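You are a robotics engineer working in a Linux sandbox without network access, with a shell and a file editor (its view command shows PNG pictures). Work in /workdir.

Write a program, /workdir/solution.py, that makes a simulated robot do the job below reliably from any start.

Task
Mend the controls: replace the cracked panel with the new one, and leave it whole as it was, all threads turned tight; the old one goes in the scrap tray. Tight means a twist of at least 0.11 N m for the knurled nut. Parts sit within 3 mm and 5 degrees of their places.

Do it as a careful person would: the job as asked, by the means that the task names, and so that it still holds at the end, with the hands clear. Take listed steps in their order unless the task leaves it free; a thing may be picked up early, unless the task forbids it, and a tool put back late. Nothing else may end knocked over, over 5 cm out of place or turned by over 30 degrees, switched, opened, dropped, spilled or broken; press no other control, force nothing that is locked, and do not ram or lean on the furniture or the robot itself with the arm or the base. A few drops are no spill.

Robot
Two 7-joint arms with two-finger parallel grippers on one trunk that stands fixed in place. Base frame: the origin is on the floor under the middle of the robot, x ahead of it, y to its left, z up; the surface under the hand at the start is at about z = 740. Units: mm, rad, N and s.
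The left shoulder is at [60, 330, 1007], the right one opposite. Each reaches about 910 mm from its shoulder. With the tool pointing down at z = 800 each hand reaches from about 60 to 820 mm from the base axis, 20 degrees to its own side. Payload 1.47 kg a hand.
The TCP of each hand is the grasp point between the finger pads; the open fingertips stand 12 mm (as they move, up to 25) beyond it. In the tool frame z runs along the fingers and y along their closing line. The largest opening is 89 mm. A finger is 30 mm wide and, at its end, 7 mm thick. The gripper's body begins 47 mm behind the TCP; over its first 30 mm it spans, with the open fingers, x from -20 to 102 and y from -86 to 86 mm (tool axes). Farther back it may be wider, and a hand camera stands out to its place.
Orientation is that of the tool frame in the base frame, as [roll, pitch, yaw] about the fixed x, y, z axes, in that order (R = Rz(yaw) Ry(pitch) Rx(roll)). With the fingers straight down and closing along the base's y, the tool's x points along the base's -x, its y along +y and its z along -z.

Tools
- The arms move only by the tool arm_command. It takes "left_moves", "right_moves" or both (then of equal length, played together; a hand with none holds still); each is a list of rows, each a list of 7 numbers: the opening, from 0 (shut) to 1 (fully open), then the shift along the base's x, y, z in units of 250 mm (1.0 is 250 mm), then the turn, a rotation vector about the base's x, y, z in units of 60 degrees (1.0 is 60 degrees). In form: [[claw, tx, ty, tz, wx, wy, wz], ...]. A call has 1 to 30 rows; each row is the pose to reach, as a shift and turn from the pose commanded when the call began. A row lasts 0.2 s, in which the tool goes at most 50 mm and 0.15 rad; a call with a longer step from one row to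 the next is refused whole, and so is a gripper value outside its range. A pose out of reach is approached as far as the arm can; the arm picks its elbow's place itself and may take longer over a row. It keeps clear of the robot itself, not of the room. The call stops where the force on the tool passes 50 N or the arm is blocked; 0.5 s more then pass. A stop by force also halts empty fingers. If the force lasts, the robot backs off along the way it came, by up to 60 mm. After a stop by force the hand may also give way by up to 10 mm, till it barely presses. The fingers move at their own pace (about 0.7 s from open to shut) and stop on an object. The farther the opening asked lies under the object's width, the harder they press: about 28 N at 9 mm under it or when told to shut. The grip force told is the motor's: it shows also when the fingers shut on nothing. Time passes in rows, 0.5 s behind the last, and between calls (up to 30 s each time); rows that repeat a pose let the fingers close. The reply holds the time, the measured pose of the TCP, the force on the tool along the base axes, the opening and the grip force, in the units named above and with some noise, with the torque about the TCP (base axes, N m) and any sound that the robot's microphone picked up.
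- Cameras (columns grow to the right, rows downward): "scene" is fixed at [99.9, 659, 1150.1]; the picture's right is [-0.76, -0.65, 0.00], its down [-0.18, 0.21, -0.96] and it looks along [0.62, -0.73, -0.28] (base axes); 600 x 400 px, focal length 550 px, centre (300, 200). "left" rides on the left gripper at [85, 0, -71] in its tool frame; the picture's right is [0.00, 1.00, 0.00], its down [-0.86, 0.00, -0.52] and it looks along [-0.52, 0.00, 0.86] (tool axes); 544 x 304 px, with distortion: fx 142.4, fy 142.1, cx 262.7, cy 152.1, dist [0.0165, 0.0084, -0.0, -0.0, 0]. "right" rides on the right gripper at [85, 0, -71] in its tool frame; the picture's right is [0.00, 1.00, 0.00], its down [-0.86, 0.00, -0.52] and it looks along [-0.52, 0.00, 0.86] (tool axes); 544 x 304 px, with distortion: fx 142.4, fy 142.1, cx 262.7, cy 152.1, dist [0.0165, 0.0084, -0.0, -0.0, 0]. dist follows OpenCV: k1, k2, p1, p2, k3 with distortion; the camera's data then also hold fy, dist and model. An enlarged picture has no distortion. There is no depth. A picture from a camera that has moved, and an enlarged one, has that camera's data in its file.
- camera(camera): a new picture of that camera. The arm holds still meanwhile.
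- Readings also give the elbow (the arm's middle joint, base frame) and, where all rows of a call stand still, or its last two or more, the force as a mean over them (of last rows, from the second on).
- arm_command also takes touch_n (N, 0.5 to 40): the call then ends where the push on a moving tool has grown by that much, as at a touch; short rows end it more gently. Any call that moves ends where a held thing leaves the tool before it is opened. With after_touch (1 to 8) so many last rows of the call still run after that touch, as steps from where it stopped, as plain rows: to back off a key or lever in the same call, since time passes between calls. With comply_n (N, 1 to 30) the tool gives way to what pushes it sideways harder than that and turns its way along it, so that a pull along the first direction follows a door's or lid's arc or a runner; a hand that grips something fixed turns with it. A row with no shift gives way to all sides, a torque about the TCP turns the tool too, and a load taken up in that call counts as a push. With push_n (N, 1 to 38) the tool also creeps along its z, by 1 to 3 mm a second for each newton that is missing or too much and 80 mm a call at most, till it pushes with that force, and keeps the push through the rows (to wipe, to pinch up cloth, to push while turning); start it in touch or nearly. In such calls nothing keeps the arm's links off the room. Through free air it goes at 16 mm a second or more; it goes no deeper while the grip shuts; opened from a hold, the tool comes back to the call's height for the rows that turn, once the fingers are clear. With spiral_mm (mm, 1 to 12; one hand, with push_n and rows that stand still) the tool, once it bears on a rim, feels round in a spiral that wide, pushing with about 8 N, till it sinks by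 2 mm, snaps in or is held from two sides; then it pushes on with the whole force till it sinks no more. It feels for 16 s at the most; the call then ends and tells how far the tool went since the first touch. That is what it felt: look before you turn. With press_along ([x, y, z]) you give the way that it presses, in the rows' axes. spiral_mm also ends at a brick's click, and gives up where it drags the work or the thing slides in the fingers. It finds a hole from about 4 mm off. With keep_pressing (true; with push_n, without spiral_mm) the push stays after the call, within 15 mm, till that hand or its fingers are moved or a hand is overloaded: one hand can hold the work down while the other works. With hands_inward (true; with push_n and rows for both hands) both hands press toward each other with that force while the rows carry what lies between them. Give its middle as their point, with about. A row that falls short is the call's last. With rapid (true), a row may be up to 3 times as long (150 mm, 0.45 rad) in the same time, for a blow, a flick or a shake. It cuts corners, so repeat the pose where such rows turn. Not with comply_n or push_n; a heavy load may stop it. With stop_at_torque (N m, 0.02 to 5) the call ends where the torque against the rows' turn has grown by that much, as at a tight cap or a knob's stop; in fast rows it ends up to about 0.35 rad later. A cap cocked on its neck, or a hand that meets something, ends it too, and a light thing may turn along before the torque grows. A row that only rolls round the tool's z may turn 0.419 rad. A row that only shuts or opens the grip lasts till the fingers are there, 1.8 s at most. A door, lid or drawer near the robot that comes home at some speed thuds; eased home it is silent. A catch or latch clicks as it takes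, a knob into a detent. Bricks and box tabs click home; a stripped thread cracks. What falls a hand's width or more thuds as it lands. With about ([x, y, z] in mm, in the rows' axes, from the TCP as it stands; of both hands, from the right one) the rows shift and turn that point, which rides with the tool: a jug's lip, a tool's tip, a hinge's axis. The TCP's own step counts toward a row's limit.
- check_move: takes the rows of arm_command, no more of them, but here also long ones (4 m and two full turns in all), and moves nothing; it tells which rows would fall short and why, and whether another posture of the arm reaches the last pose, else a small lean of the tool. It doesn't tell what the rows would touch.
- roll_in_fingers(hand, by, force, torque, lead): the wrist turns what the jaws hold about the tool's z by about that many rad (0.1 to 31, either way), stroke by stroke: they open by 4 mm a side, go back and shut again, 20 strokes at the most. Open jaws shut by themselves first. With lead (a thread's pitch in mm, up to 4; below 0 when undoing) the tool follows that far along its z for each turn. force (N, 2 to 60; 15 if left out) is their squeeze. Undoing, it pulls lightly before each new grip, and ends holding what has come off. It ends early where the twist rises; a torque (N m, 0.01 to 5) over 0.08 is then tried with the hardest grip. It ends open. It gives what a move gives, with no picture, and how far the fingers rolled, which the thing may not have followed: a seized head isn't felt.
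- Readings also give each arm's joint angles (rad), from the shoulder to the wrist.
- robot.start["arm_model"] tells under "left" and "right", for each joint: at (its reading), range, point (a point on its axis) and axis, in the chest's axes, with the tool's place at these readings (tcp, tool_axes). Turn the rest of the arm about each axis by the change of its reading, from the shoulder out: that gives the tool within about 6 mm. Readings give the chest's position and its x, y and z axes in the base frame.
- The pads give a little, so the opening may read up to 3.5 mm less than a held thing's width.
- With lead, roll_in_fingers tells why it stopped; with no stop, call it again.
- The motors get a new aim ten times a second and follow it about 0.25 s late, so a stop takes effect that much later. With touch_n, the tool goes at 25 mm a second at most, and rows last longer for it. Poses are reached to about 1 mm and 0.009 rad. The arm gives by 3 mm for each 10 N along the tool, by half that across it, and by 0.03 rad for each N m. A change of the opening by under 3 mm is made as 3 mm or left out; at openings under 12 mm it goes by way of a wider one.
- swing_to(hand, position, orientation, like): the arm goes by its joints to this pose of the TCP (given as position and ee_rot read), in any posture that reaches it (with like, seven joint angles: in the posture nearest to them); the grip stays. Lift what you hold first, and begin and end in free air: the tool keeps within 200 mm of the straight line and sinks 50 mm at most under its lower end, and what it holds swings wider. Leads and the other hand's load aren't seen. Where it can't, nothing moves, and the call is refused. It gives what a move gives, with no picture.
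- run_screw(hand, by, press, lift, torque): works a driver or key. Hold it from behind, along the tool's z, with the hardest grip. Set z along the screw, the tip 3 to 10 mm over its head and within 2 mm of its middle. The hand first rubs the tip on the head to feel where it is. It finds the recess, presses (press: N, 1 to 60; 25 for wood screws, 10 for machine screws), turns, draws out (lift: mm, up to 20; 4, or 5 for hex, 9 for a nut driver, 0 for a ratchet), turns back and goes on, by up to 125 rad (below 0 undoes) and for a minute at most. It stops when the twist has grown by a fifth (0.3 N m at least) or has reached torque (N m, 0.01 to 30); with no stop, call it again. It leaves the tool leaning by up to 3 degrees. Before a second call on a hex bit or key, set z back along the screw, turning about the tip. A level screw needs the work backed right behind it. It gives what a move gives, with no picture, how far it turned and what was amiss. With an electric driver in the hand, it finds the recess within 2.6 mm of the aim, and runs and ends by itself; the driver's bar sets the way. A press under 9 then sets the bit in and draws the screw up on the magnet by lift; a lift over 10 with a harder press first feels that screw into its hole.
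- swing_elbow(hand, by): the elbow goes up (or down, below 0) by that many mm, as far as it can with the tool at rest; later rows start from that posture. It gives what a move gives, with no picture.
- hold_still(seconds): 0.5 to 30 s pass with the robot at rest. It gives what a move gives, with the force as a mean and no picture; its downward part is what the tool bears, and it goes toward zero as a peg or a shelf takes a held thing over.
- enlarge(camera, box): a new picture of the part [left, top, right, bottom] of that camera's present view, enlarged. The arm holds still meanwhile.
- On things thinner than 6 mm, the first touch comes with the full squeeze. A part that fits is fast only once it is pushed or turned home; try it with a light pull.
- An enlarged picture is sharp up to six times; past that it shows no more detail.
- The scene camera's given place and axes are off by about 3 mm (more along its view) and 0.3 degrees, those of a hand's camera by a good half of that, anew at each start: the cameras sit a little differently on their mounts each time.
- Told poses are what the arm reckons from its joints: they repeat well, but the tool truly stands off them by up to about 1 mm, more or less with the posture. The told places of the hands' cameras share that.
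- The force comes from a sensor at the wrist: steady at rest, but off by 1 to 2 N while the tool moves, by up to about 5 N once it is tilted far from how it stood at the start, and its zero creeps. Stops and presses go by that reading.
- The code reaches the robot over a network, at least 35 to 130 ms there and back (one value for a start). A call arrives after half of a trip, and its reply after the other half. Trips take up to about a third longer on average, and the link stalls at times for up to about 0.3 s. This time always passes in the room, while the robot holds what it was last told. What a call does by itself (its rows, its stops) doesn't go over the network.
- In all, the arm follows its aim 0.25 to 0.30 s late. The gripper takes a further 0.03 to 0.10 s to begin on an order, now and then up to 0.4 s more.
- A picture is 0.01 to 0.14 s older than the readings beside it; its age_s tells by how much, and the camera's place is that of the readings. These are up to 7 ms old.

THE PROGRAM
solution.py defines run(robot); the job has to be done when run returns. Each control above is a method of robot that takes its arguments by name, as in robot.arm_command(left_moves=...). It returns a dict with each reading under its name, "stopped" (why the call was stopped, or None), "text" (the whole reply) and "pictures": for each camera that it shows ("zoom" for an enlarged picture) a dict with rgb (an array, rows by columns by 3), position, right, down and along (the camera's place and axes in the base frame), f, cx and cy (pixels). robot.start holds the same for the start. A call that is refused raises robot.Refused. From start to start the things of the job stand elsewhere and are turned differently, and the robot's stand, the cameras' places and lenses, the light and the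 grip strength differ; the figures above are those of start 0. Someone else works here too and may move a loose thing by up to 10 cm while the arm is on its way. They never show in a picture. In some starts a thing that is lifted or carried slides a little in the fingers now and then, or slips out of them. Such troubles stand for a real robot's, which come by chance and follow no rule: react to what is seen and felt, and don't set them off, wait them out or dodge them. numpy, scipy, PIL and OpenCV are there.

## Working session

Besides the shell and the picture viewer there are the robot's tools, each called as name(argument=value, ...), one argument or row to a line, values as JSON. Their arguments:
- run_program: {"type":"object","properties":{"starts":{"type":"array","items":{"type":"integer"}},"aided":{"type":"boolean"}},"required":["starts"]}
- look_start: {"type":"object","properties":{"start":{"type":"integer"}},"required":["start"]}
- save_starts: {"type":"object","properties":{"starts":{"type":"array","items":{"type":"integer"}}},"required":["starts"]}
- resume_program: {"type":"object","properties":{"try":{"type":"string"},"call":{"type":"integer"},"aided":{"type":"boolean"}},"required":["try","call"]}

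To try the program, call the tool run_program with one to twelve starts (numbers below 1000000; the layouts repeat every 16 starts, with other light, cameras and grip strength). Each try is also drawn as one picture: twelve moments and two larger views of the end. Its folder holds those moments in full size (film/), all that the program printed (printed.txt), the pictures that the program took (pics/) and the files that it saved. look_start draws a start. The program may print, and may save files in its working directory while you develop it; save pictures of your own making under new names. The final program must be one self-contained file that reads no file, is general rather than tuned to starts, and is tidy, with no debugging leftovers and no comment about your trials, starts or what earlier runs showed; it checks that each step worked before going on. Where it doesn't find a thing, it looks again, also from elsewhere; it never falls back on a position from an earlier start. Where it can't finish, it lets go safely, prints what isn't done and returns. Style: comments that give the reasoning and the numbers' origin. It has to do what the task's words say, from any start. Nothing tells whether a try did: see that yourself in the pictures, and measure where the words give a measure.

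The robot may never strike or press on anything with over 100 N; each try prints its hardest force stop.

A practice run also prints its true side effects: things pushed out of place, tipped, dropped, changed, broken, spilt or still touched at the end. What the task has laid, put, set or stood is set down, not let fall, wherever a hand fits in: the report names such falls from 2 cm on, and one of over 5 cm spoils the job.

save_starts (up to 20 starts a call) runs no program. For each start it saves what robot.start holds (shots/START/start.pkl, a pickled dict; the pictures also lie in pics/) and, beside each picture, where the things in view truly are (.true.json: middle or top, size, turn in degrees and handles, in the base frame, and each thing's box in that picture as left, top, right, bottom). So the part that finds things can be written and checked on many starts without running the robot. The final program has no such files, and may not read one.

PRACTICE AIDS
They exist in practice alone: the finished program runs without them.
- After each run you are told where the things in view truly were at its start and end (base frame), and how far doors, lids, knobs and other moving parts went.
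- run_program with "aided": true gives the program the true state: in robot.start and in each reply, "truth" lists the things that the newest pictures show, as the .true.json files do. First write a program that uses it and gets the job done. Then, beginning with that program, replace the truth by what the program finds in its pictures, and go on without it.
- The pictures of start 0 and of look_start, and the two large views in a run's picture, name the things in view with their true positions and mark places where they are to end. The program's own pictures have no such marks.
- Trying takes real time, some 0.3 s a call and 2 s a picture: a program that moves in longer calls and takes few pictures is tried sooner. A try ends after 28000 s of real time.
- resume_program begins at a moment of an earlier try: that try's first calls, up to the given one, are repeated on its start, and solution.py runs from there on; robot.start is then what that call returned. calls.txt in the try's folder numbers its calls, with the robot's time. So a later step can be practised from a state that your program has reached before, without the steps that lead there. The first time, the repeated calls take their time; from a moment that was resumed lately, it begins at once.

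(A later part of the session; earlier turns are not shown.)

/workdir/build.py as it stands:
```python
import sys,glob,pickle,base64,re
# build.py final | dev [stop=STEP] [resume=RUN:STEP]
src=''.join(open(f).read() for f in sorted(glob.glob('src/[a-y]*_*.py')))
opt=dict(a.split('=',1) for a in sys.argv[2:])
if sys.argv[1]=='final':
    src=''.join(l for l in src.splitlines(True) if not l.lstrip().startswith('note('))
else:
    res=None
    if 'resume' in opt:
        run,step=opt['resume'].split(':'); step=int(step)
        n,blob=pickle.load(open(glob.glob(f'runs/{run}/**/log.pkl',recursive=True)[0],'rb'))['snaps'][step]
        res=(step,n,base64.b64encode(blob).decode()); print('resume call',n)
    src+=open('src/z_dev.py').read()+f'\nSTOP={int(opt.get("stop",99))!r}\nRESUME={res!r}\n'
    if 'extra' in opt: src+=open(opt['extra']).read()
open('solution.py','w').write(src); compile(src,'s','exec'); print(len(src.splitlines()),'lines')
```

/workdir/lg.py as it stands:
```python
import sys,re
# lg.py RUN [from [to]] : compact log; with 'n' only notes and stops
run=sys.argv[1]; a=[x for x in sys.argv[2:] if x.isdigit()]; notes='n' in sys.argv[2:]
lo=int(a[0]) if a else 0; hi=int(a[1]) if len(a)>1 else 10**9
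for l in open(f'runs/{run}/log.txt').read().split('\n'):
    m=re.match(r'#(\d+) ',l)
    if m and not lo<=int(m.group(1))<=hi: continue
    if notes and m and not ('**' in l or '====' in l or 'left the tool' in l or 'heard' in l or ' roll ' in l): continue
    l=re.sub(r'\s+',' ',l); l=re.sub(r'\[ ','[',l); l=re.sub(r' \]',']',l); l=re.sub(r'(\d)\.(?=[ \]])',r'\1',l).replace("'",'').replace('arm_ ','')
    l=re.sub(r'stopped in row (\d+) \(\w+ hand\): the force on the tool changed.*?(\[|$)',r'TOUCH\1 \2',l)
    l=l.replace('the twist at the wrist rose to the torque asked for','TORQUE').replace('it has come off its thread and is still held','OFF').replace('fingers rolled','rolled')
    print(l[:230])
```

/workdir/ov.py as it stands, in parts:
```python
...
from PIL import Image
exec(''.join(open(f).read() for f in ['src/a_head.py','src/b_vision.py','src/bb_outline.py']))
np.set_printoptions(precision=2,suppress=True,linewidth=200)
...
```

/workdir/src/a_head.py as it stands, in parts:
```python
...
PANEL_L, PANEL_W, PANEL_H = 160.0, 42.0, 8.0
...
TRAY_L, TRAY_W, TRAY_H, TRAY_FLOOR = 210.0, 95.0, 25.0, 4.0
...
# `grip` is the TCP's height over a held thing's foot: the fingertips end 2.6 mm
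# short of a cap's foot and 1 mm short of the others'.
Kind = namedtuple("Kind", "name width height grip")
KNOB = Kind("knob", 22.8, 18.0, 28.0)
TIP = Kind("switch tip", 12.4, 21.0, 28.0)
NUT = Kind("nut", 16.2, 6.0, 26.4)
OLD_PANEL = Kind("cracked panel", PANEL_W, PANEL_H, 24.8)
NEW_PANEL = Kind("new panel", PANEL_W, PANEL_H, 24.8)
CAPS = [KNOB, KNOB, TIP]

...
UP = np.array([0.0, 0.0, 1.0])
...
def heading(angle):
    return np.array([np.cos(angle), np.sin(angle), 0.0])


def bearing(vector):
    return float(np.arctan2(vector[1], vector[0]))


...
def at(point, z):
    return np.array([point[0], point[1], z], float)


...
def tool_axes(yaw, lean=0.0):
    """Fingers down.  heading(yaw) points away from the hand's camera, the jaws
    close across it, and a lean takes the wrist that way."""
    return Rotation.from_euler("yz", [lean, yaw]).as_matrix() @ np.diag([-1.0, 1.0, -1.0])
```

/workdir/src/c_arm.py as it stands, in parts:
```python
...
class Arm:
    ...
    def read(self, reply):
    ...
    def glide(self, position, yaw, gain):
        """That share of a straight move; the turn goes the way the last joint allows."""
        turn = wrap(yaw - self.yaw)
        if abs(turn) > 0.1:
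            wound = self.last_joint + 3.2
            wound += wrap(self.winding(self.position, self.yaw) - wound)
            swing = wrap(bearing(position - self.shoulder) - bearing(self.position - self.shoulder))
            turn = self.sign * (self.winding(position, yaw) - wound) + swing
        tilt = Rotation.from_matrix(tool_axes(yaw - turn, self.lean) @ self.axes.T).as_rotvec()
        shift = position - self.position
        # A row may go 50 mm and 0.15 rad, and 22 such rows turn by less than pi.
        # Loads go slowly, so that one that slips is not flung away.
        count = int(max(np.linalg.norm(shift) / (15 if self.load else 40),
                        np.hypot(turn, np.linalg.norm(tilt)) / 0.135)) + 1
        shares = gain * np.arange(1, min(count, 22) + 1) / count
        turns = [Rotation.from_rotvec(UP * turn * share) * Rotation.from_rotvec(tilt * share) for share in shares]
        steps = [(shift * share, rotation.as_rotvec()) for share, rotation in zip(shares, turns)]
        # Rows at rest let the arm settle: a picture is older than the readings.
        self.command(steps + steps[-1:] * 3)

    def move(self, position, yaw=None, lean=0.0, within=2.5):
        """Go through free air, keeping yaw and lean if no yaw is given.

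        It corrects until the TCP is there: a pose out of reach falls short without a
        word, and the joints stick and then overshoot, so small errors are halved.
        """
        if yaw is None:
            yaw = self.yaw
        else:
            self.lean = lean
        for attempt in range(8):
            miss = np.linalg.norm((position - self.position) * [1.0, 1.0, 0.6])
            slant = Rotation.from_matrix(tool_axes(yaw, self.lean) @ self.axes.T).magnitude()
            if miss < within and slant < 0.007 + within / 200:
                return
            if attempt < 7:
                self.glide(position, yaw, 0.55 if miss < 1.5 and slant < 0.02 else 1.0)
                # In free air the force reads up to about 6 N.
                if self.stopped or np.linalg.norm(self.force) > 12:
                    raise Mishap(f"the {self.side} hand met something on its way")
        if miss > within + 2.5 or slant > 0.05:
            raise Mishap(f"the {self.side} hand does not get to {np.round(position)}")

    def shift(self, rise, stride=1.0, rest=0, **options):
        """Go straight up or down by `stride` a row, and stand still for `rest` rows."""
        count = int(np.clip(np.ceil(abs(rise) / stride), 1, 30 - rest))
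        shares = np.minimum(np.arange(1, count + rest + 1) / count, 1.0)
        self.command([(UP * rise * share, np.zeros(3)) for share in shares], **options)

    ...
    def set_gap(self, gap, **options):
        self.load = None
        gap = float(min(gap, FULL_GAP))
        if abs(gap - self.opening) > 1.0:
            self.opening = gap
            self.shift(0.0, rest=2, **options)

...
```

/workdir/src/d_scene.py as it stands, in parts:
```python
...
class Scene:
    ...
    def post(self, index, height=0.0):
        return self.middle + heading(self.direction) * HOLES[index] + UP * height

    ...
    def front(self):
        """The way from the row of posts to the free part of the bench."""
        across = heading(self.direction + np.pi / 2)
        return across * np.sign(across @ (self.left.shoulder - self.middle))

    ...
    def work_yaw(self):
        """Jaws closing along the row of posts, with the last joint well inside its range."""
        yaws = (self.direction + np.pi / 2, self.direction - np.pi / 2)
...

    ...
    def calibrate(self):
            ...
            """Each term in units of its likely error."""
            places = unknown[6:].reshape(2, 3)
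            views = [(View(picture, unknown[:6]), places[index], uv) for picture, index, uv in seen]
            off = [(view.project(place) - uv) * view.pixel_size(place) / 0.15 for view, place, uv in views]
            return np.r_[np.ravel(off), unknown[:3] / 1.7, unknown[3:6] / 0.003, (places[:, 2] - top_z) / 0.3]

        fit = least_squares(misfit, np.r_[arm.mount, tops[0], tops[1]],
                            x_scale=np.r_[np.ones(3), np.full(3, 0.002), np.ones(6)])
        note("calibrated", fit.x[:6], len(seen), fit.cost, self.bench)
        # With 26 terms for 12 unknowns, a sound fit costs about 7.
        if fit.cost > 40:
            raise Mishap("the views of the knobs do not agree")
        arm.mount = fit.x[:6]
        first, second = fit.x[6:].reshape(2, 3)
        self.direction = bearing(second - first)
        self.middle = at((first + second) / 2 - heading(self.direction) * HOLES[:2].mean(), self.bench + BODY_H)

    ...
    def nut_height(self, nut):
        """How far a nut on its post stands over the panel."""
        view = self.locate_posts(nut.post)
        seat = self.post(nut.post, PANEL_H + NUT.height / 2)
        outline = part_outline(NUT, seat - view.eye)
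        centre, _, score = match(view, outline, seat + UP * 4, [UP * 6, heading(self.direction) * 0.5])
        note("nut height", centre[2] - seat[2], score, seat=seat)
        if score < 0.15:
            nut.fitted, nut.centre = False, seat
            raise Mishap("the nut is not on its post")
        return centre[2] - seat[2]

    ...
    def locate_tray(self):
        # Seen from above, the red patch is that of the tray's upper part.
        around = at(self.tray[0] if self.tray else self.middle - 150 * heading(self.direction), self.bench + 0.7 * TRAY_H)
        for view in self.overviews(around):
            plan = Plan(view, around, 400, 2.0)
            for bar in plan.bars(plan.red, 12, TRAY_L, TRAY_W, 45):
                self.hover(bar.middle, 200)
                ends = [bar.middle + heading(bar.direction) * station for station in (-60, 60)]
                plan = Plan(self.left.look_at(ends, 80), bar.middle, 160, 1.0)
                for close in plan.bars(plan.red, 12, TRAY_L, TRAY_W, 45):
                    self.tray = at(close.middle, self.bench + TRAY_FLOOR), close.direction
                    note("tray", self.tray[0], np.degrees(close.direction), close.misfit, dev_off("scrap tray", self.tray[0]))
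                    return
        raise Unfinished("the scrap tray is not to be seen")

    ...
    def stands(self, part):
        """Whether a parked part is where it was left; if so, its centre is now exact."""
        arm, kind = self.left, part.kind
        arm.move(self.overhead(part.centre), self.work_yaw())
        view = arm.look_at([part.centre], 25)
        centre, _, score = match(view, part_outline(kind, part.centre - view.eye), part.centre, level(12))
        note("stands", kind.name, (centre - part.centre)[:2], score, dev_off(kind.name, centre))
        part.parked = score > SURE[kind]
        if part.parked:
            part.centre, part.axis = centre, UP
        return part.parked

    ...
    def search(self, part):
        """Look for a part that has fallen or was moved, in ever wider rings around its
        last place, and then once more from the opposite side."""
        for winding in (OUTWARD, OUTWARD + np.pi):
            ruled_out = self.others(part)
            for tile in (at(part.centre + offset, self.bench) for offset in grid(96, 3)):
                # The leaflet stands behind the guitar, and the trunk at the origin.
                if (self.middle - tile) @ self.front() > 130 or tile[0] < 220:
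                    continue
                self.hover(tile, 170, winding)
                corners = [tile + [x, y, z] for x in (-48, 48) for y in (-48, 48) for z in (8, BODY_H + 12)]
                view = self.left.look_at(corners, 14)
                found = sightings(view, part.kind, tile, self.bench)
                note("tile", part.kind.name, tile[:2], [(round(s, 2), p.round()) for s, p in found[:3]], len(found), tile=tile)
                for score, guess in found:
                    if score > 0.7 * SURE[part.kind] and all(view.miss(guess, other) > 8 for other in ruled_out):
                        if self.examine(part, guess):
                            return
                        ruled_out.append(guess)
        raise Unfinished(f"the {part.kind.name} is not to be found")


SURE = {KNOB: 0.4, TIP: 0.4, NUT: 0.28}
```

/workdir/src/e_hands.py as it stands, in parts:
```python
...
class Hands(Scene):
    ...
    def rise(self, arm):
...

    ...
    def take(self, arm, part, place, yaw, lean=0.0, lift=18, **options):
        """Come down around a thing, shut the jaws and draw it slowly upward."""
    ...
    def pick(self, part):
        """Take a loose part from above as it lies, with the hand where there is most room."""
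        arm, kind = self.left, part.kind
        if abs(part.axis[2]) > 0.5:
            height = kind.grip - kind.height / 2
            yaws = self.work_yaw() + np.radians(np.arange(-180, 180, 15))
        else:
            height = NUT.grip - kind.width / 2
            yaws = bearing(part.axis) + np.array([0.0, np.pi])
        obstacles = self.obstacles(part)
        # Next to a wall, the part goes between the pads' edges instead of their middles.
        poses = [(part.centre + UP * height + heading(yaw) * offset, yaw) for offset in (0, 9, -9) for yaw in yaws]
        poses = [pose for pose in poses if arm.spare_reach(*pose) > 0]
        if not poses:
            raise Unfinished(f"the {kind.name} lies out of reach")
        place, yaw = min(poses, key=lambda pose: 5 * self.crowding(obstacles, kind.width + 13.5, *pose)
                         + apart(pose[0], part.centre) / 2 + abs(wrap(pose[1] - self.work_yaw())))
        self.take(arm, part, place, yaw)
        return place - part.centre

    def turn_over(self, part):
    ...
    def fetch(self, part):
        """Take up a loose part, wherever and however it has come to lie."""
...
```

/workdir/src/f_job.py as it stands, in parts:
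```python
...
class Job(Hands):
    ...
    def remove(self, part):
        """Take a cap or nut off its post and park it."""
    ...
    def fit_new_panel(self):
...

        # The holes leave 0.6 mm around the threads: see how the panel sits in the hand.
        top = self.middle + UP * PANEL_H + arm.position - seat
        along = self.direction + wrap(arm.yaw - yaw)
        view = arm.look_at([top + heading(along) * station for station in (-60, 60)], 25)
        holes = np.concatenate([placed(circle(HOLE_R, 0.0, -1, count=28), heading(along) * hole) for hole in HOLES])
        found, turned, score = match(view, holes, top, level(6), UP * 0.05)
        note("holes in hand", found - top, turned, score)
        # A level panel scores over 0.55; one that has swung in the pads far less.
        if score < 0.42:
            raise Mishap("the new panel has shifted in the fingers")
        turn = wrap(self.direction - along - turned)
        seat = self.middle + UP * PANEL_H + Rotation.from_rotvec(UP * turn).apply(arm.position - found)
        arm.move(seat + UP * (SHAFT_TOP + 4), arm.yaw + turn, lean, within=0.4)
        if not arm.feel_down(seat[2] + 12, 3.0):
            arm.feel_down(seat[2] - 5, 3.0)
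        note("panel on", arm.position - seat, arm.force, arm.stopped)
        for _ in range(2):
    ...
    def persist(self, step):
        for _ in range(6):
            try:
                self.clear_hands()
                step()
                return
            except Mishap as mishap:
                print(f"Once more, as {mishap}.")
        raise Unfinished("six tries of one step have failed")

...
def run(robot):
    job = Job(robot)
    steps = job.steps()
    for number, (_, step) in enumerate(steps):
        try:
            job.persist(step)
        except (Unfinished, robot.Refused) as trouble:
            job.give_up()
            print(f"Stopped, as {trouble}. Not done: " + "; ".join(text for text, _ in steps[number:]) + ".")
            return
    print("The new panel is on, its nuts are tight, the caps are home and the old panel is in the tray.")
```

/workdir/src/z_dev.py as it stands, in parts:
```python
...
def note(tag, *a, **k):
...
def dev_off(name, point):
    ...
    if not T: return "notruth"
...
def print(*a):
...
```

```bash
cd /workdir && python - <<'E'
import re
def sub(f,a,b,n=1):
    s=open(f).read(); assert s.count(a)>=1,(f,a); assert n==0 or s.count(a)==n,(f,a,s.count(a)); open(f,'w').write(s.replace(a,b))
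sub('src/a_head.py','''# short of a cap's foot and 1 mm short of the others'.
Kind = namedtuple("Kind", "name width height grip")
KNOB = Kind("knob", 22.8, 18.0, 28.0)
TIP = Kind("switch tip", 12.4, 21.0, 28.0)
NUT = Kind("nut", 16.2, 6.0, 26.4)
OLD_PANEL = Kind("cracked panel", PANEL_W, PANEL_H, 24.8)
NEW_PANEL = Kind("new panel", PANEL_W, PANEL_H, 24.8)
''','''# short of a cap's foot and 1 mm short of the others'.  `sure` is the share of its
# outline that must show as edges: halfway between the thing and its look-alikes.
Kind = namedtuple("Kind", "name width height grip sure")
KNOB = Kind("knob", 22.8, 18.0, 28.0, 0.42)
TIP = Kind("switch tip", 12.4, 21.0, 28.0, 0.42)
NUT = Kind("nut", 16.2, 6.0, 26.4, 0.28)
OLD_PANEL = Kind("cracked panel", PANEL_W, PANEL_H, 24.8, 0.42)
NEW_PANEL = Kind("new panel", PANEL_W, PANEL_H, 24.8, 0.42)
''')
sub('src/d_scene.py','\n\nSURE = {KNOB: 0.4, TIP: 0.4, NUT: 0.28}\n','')
sub('src/d_scene.py','SURE[kind]','kind.sure',0)
sub('src/d_scene.py','SURE[part.kind]','part.kind.sure',0)
sub('src/f_job.py','SURE[kind]','kind.sure',0)
sub('src/f_job.py','''        # A level panel scores over 0.55; one that has swung in the pads far less.
        if score < 0.42:''','''        if score < panel.kind.sure:''')
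sub('src/d_scene.py','''        # Seen from above, the red patch is that of the tray's upper part.
        around = at(self.tray[0] if self.tray else self.middle - 150 * heading(self.direction), self.bench + 0.7 * TRAY_H)
''','''        # The red patch ends where the tray's rounded rim is widest, 3 mm under its top.
        around = self.tray[0] if self.tray else self.middle - 150 * heading(self.direction)
        around = at(around, self.bench + TRAY_H - 3)
''')
sub('src/c_arm.py','''        tilt = Rotation.from_matrix(tool_axes(yaw - turn, self.lean) @ self.axes.T).as_rotvec()
''','''        # Turning about the upright keeps a load level; about the tool, it saves reach.
        turn = turn * (UP if self.load else -self.axes[:, 2])
        whole = Rotation.from_matrix(tool_axes(yaw, self.lean) @ self.axes.T)
        tilt = (whole * Rotation.from_rotvec(-turn)).as_rotvec()
''')
sub('src/c_arm.py','''                        np.hypot(turn, np.linalg.norm(tilt)) / 0.135)) + 1''','''                        np.linalg.norm(np.r_[turn, tilt]) / 0.135)) + 1''')
sub('src/c_arm.py','''Rotation.from_rotvec(UP * turn * share) * Rotation.from_rotvec(tilt * share)''','''Rotation.from_rotvec(tilt * share) * Rotation.from_rotvec(turn * share)''')
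sub('src/e_hands.py','''        self.take(arm, part, place, yaw)
        return place - part.centre
''','''        offset = place - part.centre
        self.take(arm, part, place, yaw)
        return offset
''')
sub('src/f_job.py','''        for _ in range(6):
            try:''','''        for _ in range(10):
            try:''')
sub('src/f_job.py','six tries','ten tries')
E
tail -5 src/d_scene.py; sed -n 48,95p src/c_arm.py
```

```text
                    if score > 0.7 * part.kind.sure and all(view.miss(guess, other) > 8 for other in ruled_out):
                        if self.examine(part, guess):
                            return
                        ruled_out.append(guess)
        raise Unfinished(f"the {part.kind.name} is not to be found")
        rows = [[self.opening / FULL_GAP, *map(float, np.r_[shift / 250.0, turn / (np.pi / 3)])]
                for shift, turn in steps]
        self.read(self.robot.arm_command(**{self.side + "_moves": rows}, **options))
        if self.load:
            kind = self.load.kind
            self.load.centre = self.position + self.axes[:, 2] * (kind.grip - kind.height / 2)
            # The pads give by up to 3.5 mm.
            if self.gap < kind.width - 4.5:
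                self.load = None
                raise Mishap(f"the {kind.name} slipped out of the fingers")

    def glide(self, position, yaw, gain):
        """That share of a straight move; the turn goes the way the last joint allows."""
        turn = wrap(yaw - self.yaw)
        if abs(turn) > 0.1:
            wound = self.last_joint + 3.2
            wound += wrap(self.winding(self.position, self.yaw) - wound)
            swing = wrap(bearing(position - self.shoulder) - bearing(self.position - self.shoulder))
            turn = self.sign * (self.winding(position, yaw) - wound) + swing
        # Turning about the upright keeps a load level; about the tool, it saves reach.
        turn = turn * (UP if self.load else -self.axes[:, 2])
        whole = Rotation.from_matrix(tool_axes(yaw, self.lean) @ self.axes.T)
        tilt = (whole * Rotation.from_rotvec(-turn)).as_rotvec()
        shift = position - self.position
        # A row may go 50 mm and 0.15 rad, and 22 such rows turn by less than pi.
        # Loads go slowly, so that one that slips is not flung away.
        count = int(max(np.linalg.norm(shift) / (15 if self.load else 40),
                        np.linalg.norm(np.r_[turn, tilt]) / 0.135)) + 1
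        shares = gain * np.arange(1, min(count, 22) + 1) / count
        turns = [Rotation.from_rotvec(tilt * share) * Rotation.from_rotvec(turn * share) for share in shares]
        steps = [(shift * share, rotation.as_rotvec()) for share, rotation in zip(shares, turns)]
        # Rows at rest let the arm settle: a picture is older than the readings.
        self.command(steps + steps[-1:] * 3)

    def move(self, position, yaw=None, lean=0.0, within=2.5):
        """Go through free air, keeping yaw and lean if no yaw is given.

        It corrects until the TCP is there: a pose out of reach falls short without a
        word, and the joints stick and then overshoot, so small errors are halved.
        """
        if yaw is None:
            yaw = self.yaw
        else:
            self.lean = lean
        for attempt in range(8):
            miss = np.linalg.norm((position - self.position) * [1.0, 1.0, 0.6])
            slant = Rotation.from_matrix(tool_axes(yaw, self.lean) @ self.axes.T).magnitude()
            if miss < within and slant < 0.007 + within / 200:
```

```bash
cd /workdir && nproc && python - <<'E'
def sub(f,a,b,n=1):
    s=open(f).read(); assert s.count(a)>=1,(f,a); assert n==0 or s.count(a)==n,(f,a,s.count(a)); open(f,'w').write(s.replace(a,b))
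sub('src/c_arm.py','''        count = int(max(np.linalg.norm(shift) / (15 if self.load else 40),
                        np.linalg.norm(np.r_[turn, tilt]) / 0.135)) + 1''','''        count = int(max(np.linalg.norm(shift) / (15 if self.load else 40), np.linalg.norm(turn + tilt) / 0.135)) + 1''')
sub('src/c_arm.py','''            if attempt < 7:
                self.glide(position, yaw, 0.55 if miss < 1.5 and slant < 0.02 else 1.0)
''','''            if attempt < 7:
                # A wide turn that three glides have not made needs a less stretched arm.
                nearer = 80 * heading(bearing(self.shoulder - position)) * (attempt == 3 and slant > 0.3)
                self.glide(position + nearer, yaw, 0.55 if miss < 1.5 and slant < 0.02 else 1.0)
''')
E
cat > x_drop.py <<'E'

_steps = Job.steps
def _drop_steps(job):
    rng = np.random.default_rng(int(abs(job.left.robot.start["pictures"]["scene"]["position"][0]) * 1000) + SEED)
    def drop(part):
        arm = job.left
        job.fetch(part); job.rise(arm)
        where = job.post(part.post) + rng.uniform(*DIST) * job.front()
        arm.move(at(where, job.bench + 120), job.work_yaw() + rng.uniform(-1, 1), rng.uniform(0.3, 1.0))
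        arm.shift(0.0, rest=1)
        arm.set_gap(60)
        arm.robot.hold_still(seconds=2)
        arm.move(at(where, job.bench + 150), job.work_yaw())
        note("DROPPED", part.kind.name, part.centre)
    def recover(part):
        job.remove(part)
        note("RECOVERED", part.kind.name, dev_off(part.kind.name, part.centre))
    S = _steps(job)[:5]
    for k in range(ROUNDS):
        for part in [[job.caps[0], job.caps[2], job.nuts[0]][i] for i in rng.permutation(3)]:
            S += [("drop " + part.kind.name, partial(drop, part)), ("recover", partial(recover, part))]
    return S
Job.steps = _drop_steps
SEED, DIST, ROUNDS = 0, (60, 150), 2
E
python build.py dev extra=x_drop.py
```

```text
2
1422 lines
```

run_program(
  starts=[0,3,4,6,7,9],
  aided=true,
)

```text
start 0: the program ran to its end; ended at 1562 s after 704 calls; force stops 0; side effects: cp old is still touched; picture: runs/019_start0/film.png
truly, at the start (base frame, mm): new panel middle [618.0, -87.0, 754.0], turned -9.0 degrees; knurled nut middle [571.0, 151.0, 791.0], turned -90.0 degrees; switch tip middle [571.0, 151.0, 806.0], turned -90.0 degrees; knurled nut middle [578.0, 101.0, 791.0], turned -90.0 degrees; black knob middle [578.0, 101.0, 805.0], turned -90.0 degrees; knurled nut middle [586.0, 42.0, 791.0], turned -90.0 degrees; black knob middle [586.0, 42.0, 805.0], turned -90.0 degrees; cracked panel middle [579.0, 95.0, 784.0], turned -82.0 degrees; scrap tray top [643.0, -185.0, 744.0], turned -90.0 degrees; panel rest middle [618.0, -87.0, 745.0], turned -9.0 degrees; scrap tray middle [643.0, -185.0, 752.0], turned -90.0 degrees; guitar body middle [672.0, 182.0, 774.0], turned -90.0 degrees
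truly, at the end (base frame, mm): new panel middle [618.0, -87.0, 754.0], turned -9.0 degrees; knurled nut middle [571.0, 150.0, 791.0], turned -90.0 degrees; switch tip middle [544.0, 173.0, 746.0], turned -39.0 degrees; knurled nut middle [578.0, 101.0, 791.0], turned -90.0 degrees; black knob middle [443.0, 88.0, 749.0], turned -90.0 degrees; knurled nut middle [384.0, 37.0, 743.0], turned -39.0 degrees; black knob middle [451.0, 22.0, 749.0], turned 30.0 degrees; cracked panel middle [579.0, 95.0, 784.0], turned -82.0 degrees; scrap tray top [643.0, -185.0, 744.0], turned -90.0 degrees; guitar body middle [672.0, 181.0, 774.0], turned -90.0 degrees; panel rest middle [618.0, -87.0, 745.0], turned -9.0 degrees; scrap tray middle [643.0, -185.0, 752.0], turned -90.0 degrees; control panel leaflet middle [944.0, 106.0, 873.0], turned -92.0 degrees
DEV FAIL 14 702 Unfinished('ten tries of one step have failed')

start 3: the program ran to its end; ended at 939 s after 370 calls; force stops 0; side effects: cp panel is still touched; picture: runs/019_start3/film.png
truly, at the start (base frame, mm): new panel middle [579.0, -22.0, 754.0], turned 4.0 degrees; knurled nut middle [571.0, 200.0, 791.0], turned -90.0 degrees; switch tip middle [571.0, 200.0, 806.0], turned -90.0 degrees; knurled nut middle [578.0, 151.0, 791.0], turned -90.0 degrees; black knob middle [578.0, 151.0, 805.0], turned -90.0 degrees; knurled nut middle [587.0, 92.0, 791.0], turned -90.0 degrees; black knob middle [587.0, 92.0, 805.0], turned -90.0 degrees; cracked panel middle [579.0, 145.0, 784.0], turned -82.0 degrees; scrap tray top [643.0, -135.0, 744.0], turned -90.0 degrees; panel rest middle [579.0, -22.0, 745.0], turned 4.0 degrees; guitar body middle [672.0, 231.0, 774.0], turned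 -90.0 degrees; scrap tray middle [643.0, -135.0, 752.0], turned -90.0 degrees
truly, at the end (base frame, mm): new panel middle [581.0, -25.0, 754.0], turned 3.0 degrees; switch tip middle [425.0, 196.0, 750.0], turned -90.0 degrees; knurled nut middle [578.0, 150.0, 791.0], turned -90.0 degrees; black knob middle [445.0, 136.0, 749.0], turned -90.0 degrees; knurled nut middle [494.0, 103.0, 748.0], turned -42.0 degrees; black knob middle [455.0, 66.0, 749.0], turned -92.0 degrees; cracked panel middle [579.0, 144.0, 784.0], turned -82.0 degrees; scrap tray top [643.0, -135.0, 744.0], turned -90.0 degrees; panel rest middle [582.0, -24.0, 745.0], turned 4.0 degrees; scrap tray middle [643.0, -135.0, 752.0], turned -90.0 degrees; guitar body middle [672.0, 231.0, 774.0], turned -90.0 degrees; control panel leaflet middle [947.0, 178.0, 873.0], turned -91.0 degrees
DEV FAIL 8 368 Unfinished('ten tries of one step have failed')

start 4: the program ran to its end; ended at 1072 s after 433 calls; force stops 0; side effects: none; picture: runs/019_start4/film.png
truly, at the start (base frame, mm): new panel middle [604.0, -27.0, 754.0], turned -13.0 degrees; knurled nut middle [621.0, 200.0, 791.0], turned -90.0 degrees; switch tip middle [621.0, 200.0, 806.0], turned -90.0 degrees; knurled nut middle [628.0, 151.0, 791.0], turned -90.0 degrees; black knob middle [628.0, 151.0, 805.0], turned -90.0 degrees; knurled nut middle [637.0, 92.0, 791.0], turned -90.0 degrees; black knob middle [637.0, 92.0, 805.0], turned -90.0 degrees; cracked panel middle [629.0, 145.0, 784.0], turned -82.0 degrees; scrap tray top [693.0, -135.0, 744.0], turned -90.0 degrees; panel rest middle [604.0, -27.0, 745.0], turned -13.0 degrees; scrap tray middle [693.0, -135.0, 752.0], turned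 -90.0 degrees
truly, at the end (base frame, mm): new panel middle [606.0, -28.0, 754.0], turned -13.0 degrees; knurled nut middle [621.0, 201.0, 791.0], turned -90.0 degrees; switch tip middle [488.0, 207.0, 750.0], turned 112.0 degrees; knurled nut middle [628.0, 151.0, 791.0], turned -90.0 degrees; black knob middle [489.0, 144.0, 749.0], turned -89.0 degrees; knurled nut middle [587.0, 87.0, 748.0], turned 77.0 degrees; black knob middle [494.0, 75.0, 749.0], turned -123.0 degrees; cracked panel middle [628.0, 145.0, 784.0], turned -82.0 degrees; scrap tray top [693.0, -135.0, 744.0], turned -90.0 degrees; panel rest middle [605.0, -27.0, 745.0], turned -13.0 degrees; scrap tray middle [693.0, -135.0, 752.0], turned -90.0 degrees; guitar body middle [722.0, 231.0, 774.0], turned -90.0 degrees
DEV FAIL 12 431 Unfinished('the nut lies out of reach')

start 6: the program ran to its end; ended at 904 s after 330 calls; force stops 0; side effects: cp panel is still touched; picture: runs/019_start6/film.png
truly, at the start (base frame, mm): new panel middle [487.0, 31.0, 754.0], turned 12.0 degrees; knurled nut middle [521.0, 250.0, 791.0], turned -90.0 degrees; switch tip middle [521.0, 250.0, 806.0], turned -90.0 degrees; knurled nut middle [528.0, 201.0, 791.0], turned -90.0 degrees; black knob middle [528.0, 201.0, 805.0], turned -90.0 degrees; knurled nut middle [537.0, 142.0, 791.0], turned -90.0 degrees; black knob middle [537.0, 142.0, 805.0], turned -90.0 degrees; cracked panel middle [529.0, 195.0, 784.0], turned -82.0 degrees; scrap tray top [593.0, -85.0, 744.0], turned -90.0 degrees; panel rest middle [487.0, 31.0, 745.0], turned 12.0 degrees; guitar body middle [622.0, 281.0, 774.0], turned -90.0 degrees; scrap tray middle [593.0, -85.0, 752.0], turned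 -90.0 degrees
truly, at the end (base frame, mm): new panel middle [492.0, 27.0, 754.0], turned 9.0 degrees; knurled nut middle [521.0, 250.0, 791.0], turned -90.0 degrees; switch tip middle [375.0, 247.0, 750.0], turned -61.0 degrees; knurled nut middle [528.0, 200.0, 791.0], turned -90.0 degrees; black knob middle [394.0, 187.0, 749.0], turned -90.0 degrees; knurled nut middle [511.0, 64.0, 743.0], turned -169.0 degrees; black knob middle [405.0, 122.0, 749.0], turned -90.0 degrees; cracked panel middle [529.0, 195.0, 784.0], turned -82.0 degrees; scrap tray top [593.0, -85.0, 744.0], turned -90.0 degrees; panel rest middle [489.0, 30.0, 745.0], turned 12.0 degrees; scrap tray middle [593.0, -85.0, 752.0], turned -90.0 degrees; guitar body middle [622.0, 281.0, 774.0], turned -90.0 degrees; control panel leaflet middle [890.0, 205.0, 873.0], turned -87.0 degrees
DEV FAIL 8 328 Unfinished('ten tries of one step have failed')

start 7: the program ran to its end; ended at 1374 s after 549 calls; force stops 0; side effects: cp panel is still touched; picture: runs/019_start7/film.png
truly, at the start (base frame, mm): new panel middle [644.0, -91.0, 754.0], turned 2.0 degrees; knurled nut middle [571.0, 151.0, 791.0], turned -90.0 degrees; switch tip middle [571.0, 151.0, 806.0], turned -90.0 degrees; black knob middle [578.0, 101.0, 805.0], turned -90.0 degrees; knurled nut middle [586.0, 42.0, 791.0], turned -90.0 degrees; black knob middle [586.0, 42.0, 805.0], turned -90.0 degrees; cracked panel middle [579.0, 95.0, 784.0], turned -82.0 degrees; scrap tray top [643.0, -185.0, 744.0], turned -90.0 degrees; scrap tray middle [643.0, -185.0, 752.0], turned -90.0 degrees; panel rest middle [644.0, -91.0, 745.0], turned 2.0 degrees; guitar body middle [672.0, 182.0, 774.0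], turned -90.0 degrees; gold pole piece middle [569.0, 502.0, 759.0], turned -90.0 degrees
truly, at the end (base frame, mm): new panel middle [652.0, -95.0, 754.0], turned 2.0 degrees; switch tip middle [425.0, 150.0, 750.0], turned 41.0 degrees; black knob middle [443.0, 89.0, 749.0], turned -91.0 degrees; knurled nut middle [409.0, -20.0, 743.0], turned -59.0 degrees; black knob middle [575.0, -54.0, 751.0], turned -20.0 degrees; cracked panel middle [579.0, 95.0, 784.0], turned -82.0 degrees; scrap tray top [643.0, -185.0, 744.0], turned -90.0 degrees; panel rest middle [649.0, -93.0, 745.0], turned 2.0 degrees; scrap tray middle [643.0, -185.0, 752.0], turned -90.0 degrees; guitar body middle [672.0, 181.0, 774.0], turned -90.0 degrees; control panel leaflet middle [930.0, 121.0, 873.0], turned -91.0 degrees
DEV FAIL 12 547 Unfinished('ten tries of one step have failed')

start 9: the program ran to its end; ended at 1446 s after 651 calls; force stops 0; side effects: cp old is still touched; picture: runs/019_start9/film.png
truly, at the start (base frame, mm): new panel middle [696.0, -80.0, 754.0], turned 13.0 degrees; knurled nut middle [571.0, 151.0, 791.0], turned -90.0 degrees; switch tip middle [571.0, 151.0, 806.0], turned -90.0 degrees; knurled nut middle [578.0, 101.0, 791.0], turned -90.0 degrees; black knob middle [578.0, 101.0, 805.0], turned -90.0 degrees; black knob middle [586.0, 42.0, 805.0], turned -90.0 degrees; cracked panel middle [579.0, 95.0, 784.0], turned -82.0 degrees; scrap tray top [643.0, -185.0, 744.0], turned -90.0 degrees; scrap tray middle [643.0, -185.0, 752.0], turned -90.0 degrees; guitar body middle [672.0, 182.0, 774.0], turned -90.0 degrees; gold pole piece middle [569.0, 502.0, 759.0], turned -90.0 degrees; gold pole piece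 middle [605.0, 502.0, 759.0], turned -90.0 degrees
truly, at the end (base frame, mm): new panel middle [696.0, -80.0, 754.0], turned 13.0 degrees; knurled nut middle [568.0, 154.0, 791.0], turned -91.0 degrees; switch tip middle [429.0, 149.0, 750.0], turned -53.0 degrees; knurled nut middle [574.0, 104.0, 791.0], turned -91.0 degrees; black knob middle [445.0, 88.0, 749.0], turned -90.0 degrees; black knob middle [457.0, 23.0, 749.0], turned -160.0 degrees; cracked panel middle [575.0, 98.0, 784.0], turned -83.0 degrees; panel rest middle [696.0, -80.0, 745.0], turned 13.0 degrees; guitar body middle [670.0, 183.0, 774.0], turned -91.0 degrees; scrap tray middle [643.0, -185.0, 752.0], turned -90.0 degrees; control panel leaflet middle [940.0, 118.0, 873.0], turned -91.0 degrees
DEV FAIL 12 649 Unfinished('ten tries of one step have failed')
```

```bash
cd /workdir && cat > lgd.py <<'E'
import sys,re,subprocess
# lgd.py RUN lo hi : notes only, shortened
out=subprocess.run(['python','lg.py',*sys.argv[1:],'n'],capture_output=True,text=True).stdout
prev=None
for l in out.split('\n'):
    if any(k in l for k in (' roll ','** posts','heard: pop','File ','~~~','nut height','calibrated','Traceback','job.persist','raise ')): continue
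    l=re.sub(r'(\d+\.\d)\d(?=[ \]])',r'\1',l) if 'tile' in l or 'examine' in l else l
    l=re.sub(r'examine (\D+) \[.*?\] ',r'examine \1 ',l,1)
    l=l.replace('** ','').replace('Once more, as ','')
    print(l[:150])
E
python lgd.py 019_start0 95 720
```

```text
#101 set down nut [0.37 0.05 -0.88]
#104 stands nut [-0.2 0.05] 0.455 off[0.7 0.4 -0] tilt0 yaw-105
#104 ==== 5 drop switch tip
#106 stands switch tip [-0.11 0.05] 0.778 off[1.2 -0.1 0.5] tilt0 yaw-93
#115 416.5 l 3 [0 0 0] p=[480 137.3 860.2] yaw=137.0 t=[476 -445] f=[-1.1 -0.1 0.6] gap=60.0 [heard: thud]
#117 DROPPED switch tip [488.34 129.51 847.03]
#117 ==== 6 recover
#121 tile switch tip [488.3 129.5] [[0.570 [439 91 792]] [0.480 [445 85 748]] [0.250 [438 106 792]]] 14
#123 tile switch tip [392.3 129.5] [[0.600 [420 94 792]] [0.570 [417 94 792]] [0.380 [437 91 748]]] 6
#125 tile switch tip [488.3 33.5] [[0.710 [445 24 792]] [0.500 [439 76 792]] [0.460 [455 21 748]]] 14
#127 tile switch tip [488.3 225.5] [[0.130 [530 253 792]] [0.110 [520 179 792]]] 2
#129 tile switch tip [584.3 129.5] [[0.470 [571 80 792]] [0.410 [613 81 748]] [0.390 [630 139 792]]] 31
#133 examine switch tip [571.7 78.7 788.6] [1 0 0] 0.412 off[191.7 -204.2 42.6] tilt90 yaw-142
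#137 examine switch tip [598.5 79.6 760.1] [0.7 0.7 0] 0.199 off[218.5 -203.4 14.1] tilt90 yaw-142
#141 examine switch tip [641.5 159.1 780.7] [-0.5 -0.8 0] 0.190 off[261.5 -123.9 34.7] tilt90 yaw-142
#145 examine switch tip [561.5 131.0 789.2] [0.9 -0.1 0] 0.307 off[181.5 -151.9 43.3] tilt90 yaw-142
#149 examine switch tip [641.5 158.3 779.1] [-0.5 -0.8 0] 0.200 off[261.6 -124.7 33.2] tilt90 yaw-142
#153 examine switch tip [562.7 115.7 785.9] [-0.7 0.7 0] 0.271 off[182.7 -167.2 40] tilt90 yaw-142
#157 examine switch tip [648.3 102.3 778.3] [0.0 -1 0] 0.279 off[268.4 -180.6 32.4] tilt90 yaw-142
#161 examine switch tip [577.0 150.9 781.9] [0.5 -0.8 0] 0.297 off[197 -132.1 36] tilt90 yaw-142
#163 tile switch tip [392.3 33.5] [[0.620 [427 26 792]] [0.610 [419 79 792]] [0.550 [419 80 792]]] 11
#167 examine switch tip [448.8 23.7 759.4] [0.8 -0.5 0] 0.352 off[68.8 -259.3 13.5] tilt90 yaw-142
#169 tile switch tip [392.3 225.5] [[0.470 [366 267 792]] [0.430 [368 263 792]] [0.170 [378 276 748]]] 3
#173 examine switch tip [379.3 281.9 748.4] [0.6 -0.7 0] 0.610 off[-0.7 -1.1 2.4] tilt90 yaw-142
#190 set down switch tip [0.37 0.25 1.82]
#196 tile switch tip [379.8 58.5] [[0.660 [380 58 748]] [0.660 [380 58 748]] [0.660 [380 58 748]]] 11
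#200 examine switch tip [380.1 58.0 747.8] [-0.1 0.9 0] 0.723 off[0.1 0 1.8] tilt88 yaw13
#212 593.1 l 8 [0 0 71.98] p=[376.9 72.5 857.2] yaw=100.2 t=[150 -838] f=[-1.3 0.2 0.2] gap=0.0 stopped in row 6 (left hand): the held thing left the 
#212 SAY the switch tip slipped out of the fingers.
#215 tile switch tip [379.5 57.8] [[0.620 [425 30 792]] [0.610 [417 83 792]] [0.610 [417 83 792]]] 5
#217 tile switch tip [283.5 57.8] [[0.220 [235 61 748]] [0.220 [235 94 748]] [0.210 [249 55 792]]] 8
#219 tile switch tip [379.5 -38.1] [[0.400 [385 -21 792]] [0.400 [424 11 792]] [0.370 [407 -20 748]]] 8
#221 tile switch tip [379.5 153.8] [[0.620 [411 129 748]] [0.620 [411 129 748]] [0.440 [387 133 792]]] 8
#225 examine switch tip [410.4 129.7 747.6] [0.3 -0.9 0] 0.735 off[0.4 -0.3 1.6] tilt88 yaw20
#236 set down switch tip [0.47 -0.15 1.22]
#242 tile switch tip [379.8 58.2] [[0.670 [380 58 748]] [0.670 [380 58 748]] [0.670 [380 58 748]]] 11
#246 examine switch tip [379.6 58.0 747.0] [-0.0 1 0] 0.730 off[0.7 0 1.1] tilt88 yaw-171
#264 set down switch tip [-0.08 -0.25 -0.97]
#270 tile switch tip [379.6 58.0] [[0.680 [381 57 748]] [0.680 [381 57 748]] [0.680 [381 57 748]]] 11
#274 examine switch tip [379.3 56.8 751.7] [0 0 1] 0.751 off[0.4 -0.2 1.7] tilt0 yaw-148
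#287 set down switch tip [-0.03 0.45 1.22]
#290 stands switch tip [0.05 -0.05] 0.766 off[1.4 -0.3 0.5] tilt0 yaw-148
#290 RECOVERED switch tip off[1.4 -0.3 0.5] tilt0 yaw-148
#290 ==== 7 drop nut
#292 stands nut [0.1 -0.1] 0.454 off[0.8 0.3 -0] tilt0 yaw-105
#302 786.1 l 3 [0 0 0] p=[495.9 28.3 860.1] yaw=133.4 t=[240 -258] f=[-1 -0.1 0.4] gap=60.4 [heard: thud]
#304 DROPPED nut [501.41 22.26 838.2]
#304 ==== 8 recover
#308 tile nut [501.4 22.2] [[0.640 [517 5 748]] [0.450 [455 23 748]] [0.450 [455 23 748]]] 15
#312 examine nut [517.9 4.4 744.7] [0 0 1] 0.567 off[-0.1 0.5 1.7] tilt0 yaw-159
#325 set down nut [0.37 -0.05 1.82]
#328 stands nut [0.96 0.39] 0.469 off[0.8 0.7 -0] tilt0 yaw-158
#328 RECOVERED nut off[0.8 0.7 -0] tilt0 yaw-158
#328 ==== 9 drop knob
#330 stands knob [-0.35 0.14] 0.772 off[0.4 0.9 -0] tilt0 yaw-90
#341 867.7 l 3 [0 0 0] p=[512.1 31.6 860.1] yaw=-117.1 t=[377 735] f=[-0.6 -0.9 0.6] gap=59.6 [heard: thud]
#343 DROPPED knob [519.26 45.47 849.49]
#343 ==== 10 recover
#347 tile knob [519.2 45.4] [[0.310 [567 74 792]] [0.260 [540 78 792]] [0.240 [541 69 792]]] 17
#351 examine knob [590.1 70.2 757.0] [0.4 0.9 0] 0.175 off[147.1 -17.7 8.1] tilt0 yaw-90
#353 tile knob [423.2 45.4] [[0.750 [444 88 748]] [0.730 [445 88 748]] [0.360 [423 81 792]]] 6
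#355 tile knob [519.2 -50.5] [[0.300 [561 -91 748]] [0.290 [538 -65 792]] [0.290 [535 -78 792]]] 13
#359 examine knob [549.8 -76.4 760.0] [1 -0.0 0] 0.276 off[106.9 -164.5 11] tilt0 yaw-90
#361 tile knob [519.2 141.4] [[0.290 [564 163 792]] [0.290 [565 163 792]] [0.280 [569 117 792]]] 17
#363 tile knob [615.2 45.4] [[0.380 [647 94 792]] [0.350 [568 79 792]] [0.340 [583 35 748]]] 25
#367 examine knob [648.9 98.8 785.7] [0.0 1 0] 0.322 off[206 10.9 36.8] tilt0 yaw-90
#371 examine knob [570.8 36.5 775.4] [-0.7 -0.7 0] 0.052 off[127.9 -51.5 26.4] tilt0 yaw-90
#375 examine knob [585.3 27.5 788.1] [0.0 1 0] 0.267 off[142.4 -60.4 39.1] tilt0 yaw-90
#379 examine knob [580.1 96.2 797.5] [0.0 1 0] 0.215 off[137.2 8.2 48.5] tilt0 yaw-90
#383 examine knob [655.8 92.6 752.4] [1 0 0] 0.258 off[212.8 4.6 3.5] tilt0 yaw-90
#387 examine knob [575.1 57.6 786.5] [0.9 -0.1 0] 0.296 off[132.1 -30.4 37.6] tilt0 yaw-90
#389 tile knob [423.2 -50.5] [[0.340 [407 -23 748]] [0.210 [398 -26 792]] [0.210 [398 -26 792]]] 5
#391 tile knob [423.2 141.4] [[0.410 [424 98 792]] [0.390 [424 96 792]] [0.320 [444 92 748]]] 8
#393 tile knob [615.2 -50.5] [[0.370 [572 -67 748]] [0.360 [625 -75 748]] [0.350 [623 -75 748]]] 24
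#397 examine knob [582.0 -69.1 752.1] [0.1 0.9 0] 0.220 off[139.1 -157.1 3.1] tilt0 yaw-90
#401 examine knob [626.7 -76.4 761.0] [-0.1 -0.9 0] 0.220 off[183.7 -164.5 12] tilt0 yaw-90
#405 examine knob [616.0 -72.5 744.7] [0.4 0.9 0] 0.140 off[173.1 -160.6 -4.3] tilt0 yaw-90
#409 examine knob [662.0 -92.6 758.8] [0.7 -0.7 0] 0.099 off[219 -180.6 9.8] tilt0 yaw-90
#413 examine knob [623.8 -78.7 763.8] [0.1 -0.9 0] 0.145 off[180.9 -166.7 14.8] tilt0 yaw-90
#417 examine knob [607.3 -74.1 753.5] [-0.0 -1 0] 0.218 off[164.3 -162.2 4.6] tilt0 yaw-90
#419 tile knob [615.2 141.4] [[0.450 [648 98 792]] [0.450 [653 124 792]] [0.390 [649 142 792]]] 28
#423 examine knob [650.2 128.3 810.5] [0 1 0] 0.251 off[207.3 40.3 61.6] tilt0 yaw-90
#427 examine knob [662.7 158.4 762.3] [0 1 0] 0.295 off[219.7 70.5 13.4] tilt0 yaw-90
#431 examine knob [673.1 117.3 737.4] [-0 -1 0] 0.253 off[230.2 29.4 -11.6] tilt0 yaw-90
#435 examine knob [564.7 162.8 786.2] [-0.2 0.9 0] 0.247 off[121.8 74.9 37.3] tilt0 yaw-90
#439 examine knob [567.1 128.6 744.6] [0.2 0.9 0] 0.109 off[124.1 40.6 -4.3] tilt0 yaw-90
#443 examine knob [663.5 155.3 766.4] [1 0.0 0] 0.233 off[220.6 67.4 17.4] tilt0 yaw-90
#447 examine knob [578.8 99.4 800.9] [-0 -0 -1] 0.239 off[135.8 11.5 52] tilt0 yaw-90
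#449 tile knob [327.2 45.4] [[0.170 [369 -3 792]]] 1
#451 tile knob [519.2 -146.5] [[0.370 [567 -129 748]] [0.350 [539 -115 792]] [0.310 [543 -114 792]]] 16
#455 examine knob [569.4 -120.1 777.9] [0.2 0.9 0] 0.190 off[234.5 -24.1 28.9] tilt0 yaw25
#459 examine knob [547.4 -117.1 779.2] [0.0 -1 0] 0.177 off[212.5 -21.1 30.2] tilt0 yaw25
#461 tile knob [519.2 237.4] [[0.220 [556 272 792]] [0.180 [552 199 792]] [0.140 [558 261 792]]] 7
#463 tile knob [711.2 45.4] [[0.380 [682 92 792]] [0.340 [692 93 792]] [0.310 [664 94 748]]] 9
#467 examine knob [673.1 96.4 789.1] [0.0 1 0] 0.397 off[230.1 8.5 40.1] tilt0 yaw-90
#471 examine knob [684.0 92.7 799.6] [1 0 0] 0.311 off[241.1 4.8 50.7] tilt0 yaw-90
#473 tile knob [327.2 -50.5] [[0.740 [337 -96 748]] [0.410 [318 -81 792]] [0.340 [317 -77 792]]] 8
#477 examine knob [335.5 -95.3 750.5] [0 0 1] 0.763 off[0.5 0.6 1.6] tilt0 yaw25
#491 set down knob [0.27 -0.35 1.32]
#494 stands knob [0.75 0.19] 0.781 off[1.5 0.1 -0] tilt0 yaw26
#494 RECOVERED knob off[1.5 0.1 -0] tilt0 yaw26
#494 ==== 11 drop nut
#496 stands nut [0.2 -0.39] 0.492 off[1 0.3 -0] tilt0 yaw-158
#514 DROPPED nut [490.53 30.2 838.69]
#514 ==== 12 recover
#518 tile nut [490.5 30.2] [[0.550 [477 19 748]] [0.430 [442 22 792]] [0.420 [453 22 748]]] 16
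#522 examine nut [478.1 18.7 744.1] [0 0 1] 0.593 off[0.1 -0.3 1.2] tilt0 yaw-39
#540 set down nut [-0.43 -0.05 1.02]
#543 stands nut [-9.37 -1.11] 0.477 off[0.6 0.2 -0] tilt0 yaw-39
#543 RECOVERED nut off[0.6 0.2 -0] tilt0 yaw-39
#543 ==== 13 drop switch tip
#545 stands switch tip [0.11 0.1] 0.771 off[1.5 -0.2 0.5] tilt0 yaw-148
#554 1214.0 l 3 [0 0 0] p=[440.6 132.2 860.1] yaw=148.8 t=[464 -282] f=[-1.2 -0.3 0.6] gap=59.6 [heard: thud]
#556 DROPPED switch tip [448.72 127.27 845.4]
#556 ==== 14 recover
#560 tile switch tip [448.7 127.2] [[0.610 [430 92 792]] [0.440 [449 88 748]] [0.440 [449 88 748]]] 10
#562 tile switch tip [352.7 127.2] [[0.230 [403 95 792]] [0.200 [403 103 792]]] 2
#564 tile switch tip [448.7 31.2] [[0.600 [437 23 792]] [0.540 [427 77 792]] [0.510 [427 77 792]]] 11
#566 tile switch tip [448.7 223.2] [] 0
#568 tile switch tip [544.7 127.2] [[0.630 [544 173 748]] [0.630 [544 173 748]] [0.470 [529 163 792]]] 26
#572 examine switch tip [544.6 173.3 745.8] [-0.5 -0.8 0] 0.703 off[0.6 0.4 -0.1] tilt88 yaw-39
#576 SAY the fingers met something on their way to the switch tip.
#582 tile switch tip [544.6 173.3] [[0.630 [544 173 748]] [0.630 [544 173 748]] [0.630 [544 173 748]]] 23
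#586 examine switch tip [544.1 173.3 747.0] [-0.6 -0.7 0] 0.699 off[0.1 0.4 1.1] tilt88 yaw-39
#590 SAY the fingers met something on their way to the switch tip.
#596 tile switch tip [544.1 173.3] [[0.620 [544 173 748]] [0.620 [544 173 748]] [0.620 [544 173 748]]] 23
#600 examine switch tip [543.9 173.4 746.7] [-0.6 -0.7 0] 0.704 off[-0 0.4 0.8] tilt88 yaw-39
#604 SAY the fingers met something on their way to the switch tip.
#610 tile switch tip [543.9 173.4] [[0.620 [544 173 748]] [0.620 [544 173 748]] [0.620 [544 173 748]]] 22
#614 examine switch tip [544.5 173.3 746.1] [-0.5 -0.8 0] 0.698 off[0.5 0.3 0.2] tilt88 yaw-39
#618 SAY the fingers met something on their way to the switch tip.
#624 tile switch tip [544.5 173.3] [[0.630 [544 173 748]] [0.630 [544 173 748]] [0.630 [544 173 748]]] 23
#628 examine switch tip [543.9 173.3 747.3] [-0.6 -0.7 0] 0.717 off[-0 0.3 1.4] tilt88 yaw-39
#632 SAY the fingers met something on their way to the switch tip.
#638 tile switch tip [543.9 173.3] [[0.640 [544 173 748]] [0.640 [544 173 748]] [0.640 [544 173 748]]] 22
#642 examine switch tip [544.0 173.2 747.1] [-0.6 -0.7 0] 0.704 off[0.1 0.3 1.1] tilt88 yaw-39
#646 SAY the fingers met something on their way to the switch tip.
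#652 tile switch tip [544.0 173.2] [[0.620 [544 173 748]] [0.620 [544 173 748]] [0.620 [544 173 748]]] 22
#656 examine switch tip [543.9 173.3 747.6] [-0.6 -0.7 0] 0.707 off[-0 0.4 1.7] tilt88 yaw-39
#660 SAY the fingers met something on their way to the switch tip.
#666 tile switch tip [543.9 173.3] [[0.630 [544 173 748]] [0.630 [544 173 748]] [0.630 [544 173 748]]] 22
#670 examine switch tip [543.9 173.4 747.4] [-0.6 -0.7 0] 0.705 off[-0.1 0.4 1.4] tilt88 yaw-39
#674 SAY the fingers met something on their way to the switch tip.
#680 tile switch tip [543.9 173.4] [[0.620 [544 173 748]] [0.620 [544 173 748]] [0.620 [544 173 748]]] 22
#684 examine switch tip [543.9 173.1 747.4] [-0.6 -0.7 0] 0.708 off[-0 0.2 1.4] tilt88 yaw-39
#688 SAY the fingers met something on their way to the switch tip.
#694 tile switch tip [543.9 173.1] [[0.640 [544 173 748]] [0.640 [544 173 748]] [0.640 [544 173 748]]] 22
#698 examine switch tip [544.1 173.3 746.9] [-0.6 -0.7 0] 0.707 off[0.1 0.3 1] tilt88 yaw-39
#702 SAY the fingers met something on their way to the switch tip.
<run_path>.Unfinished: ten tries of one step have failed

/workdir/lgd.py:8: DeprecationWarning: 'count' is passed as positional argument
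  l=re.sub(r'examine (\D+) \[.*?\] ',r'examine \1 ',l,1)
```

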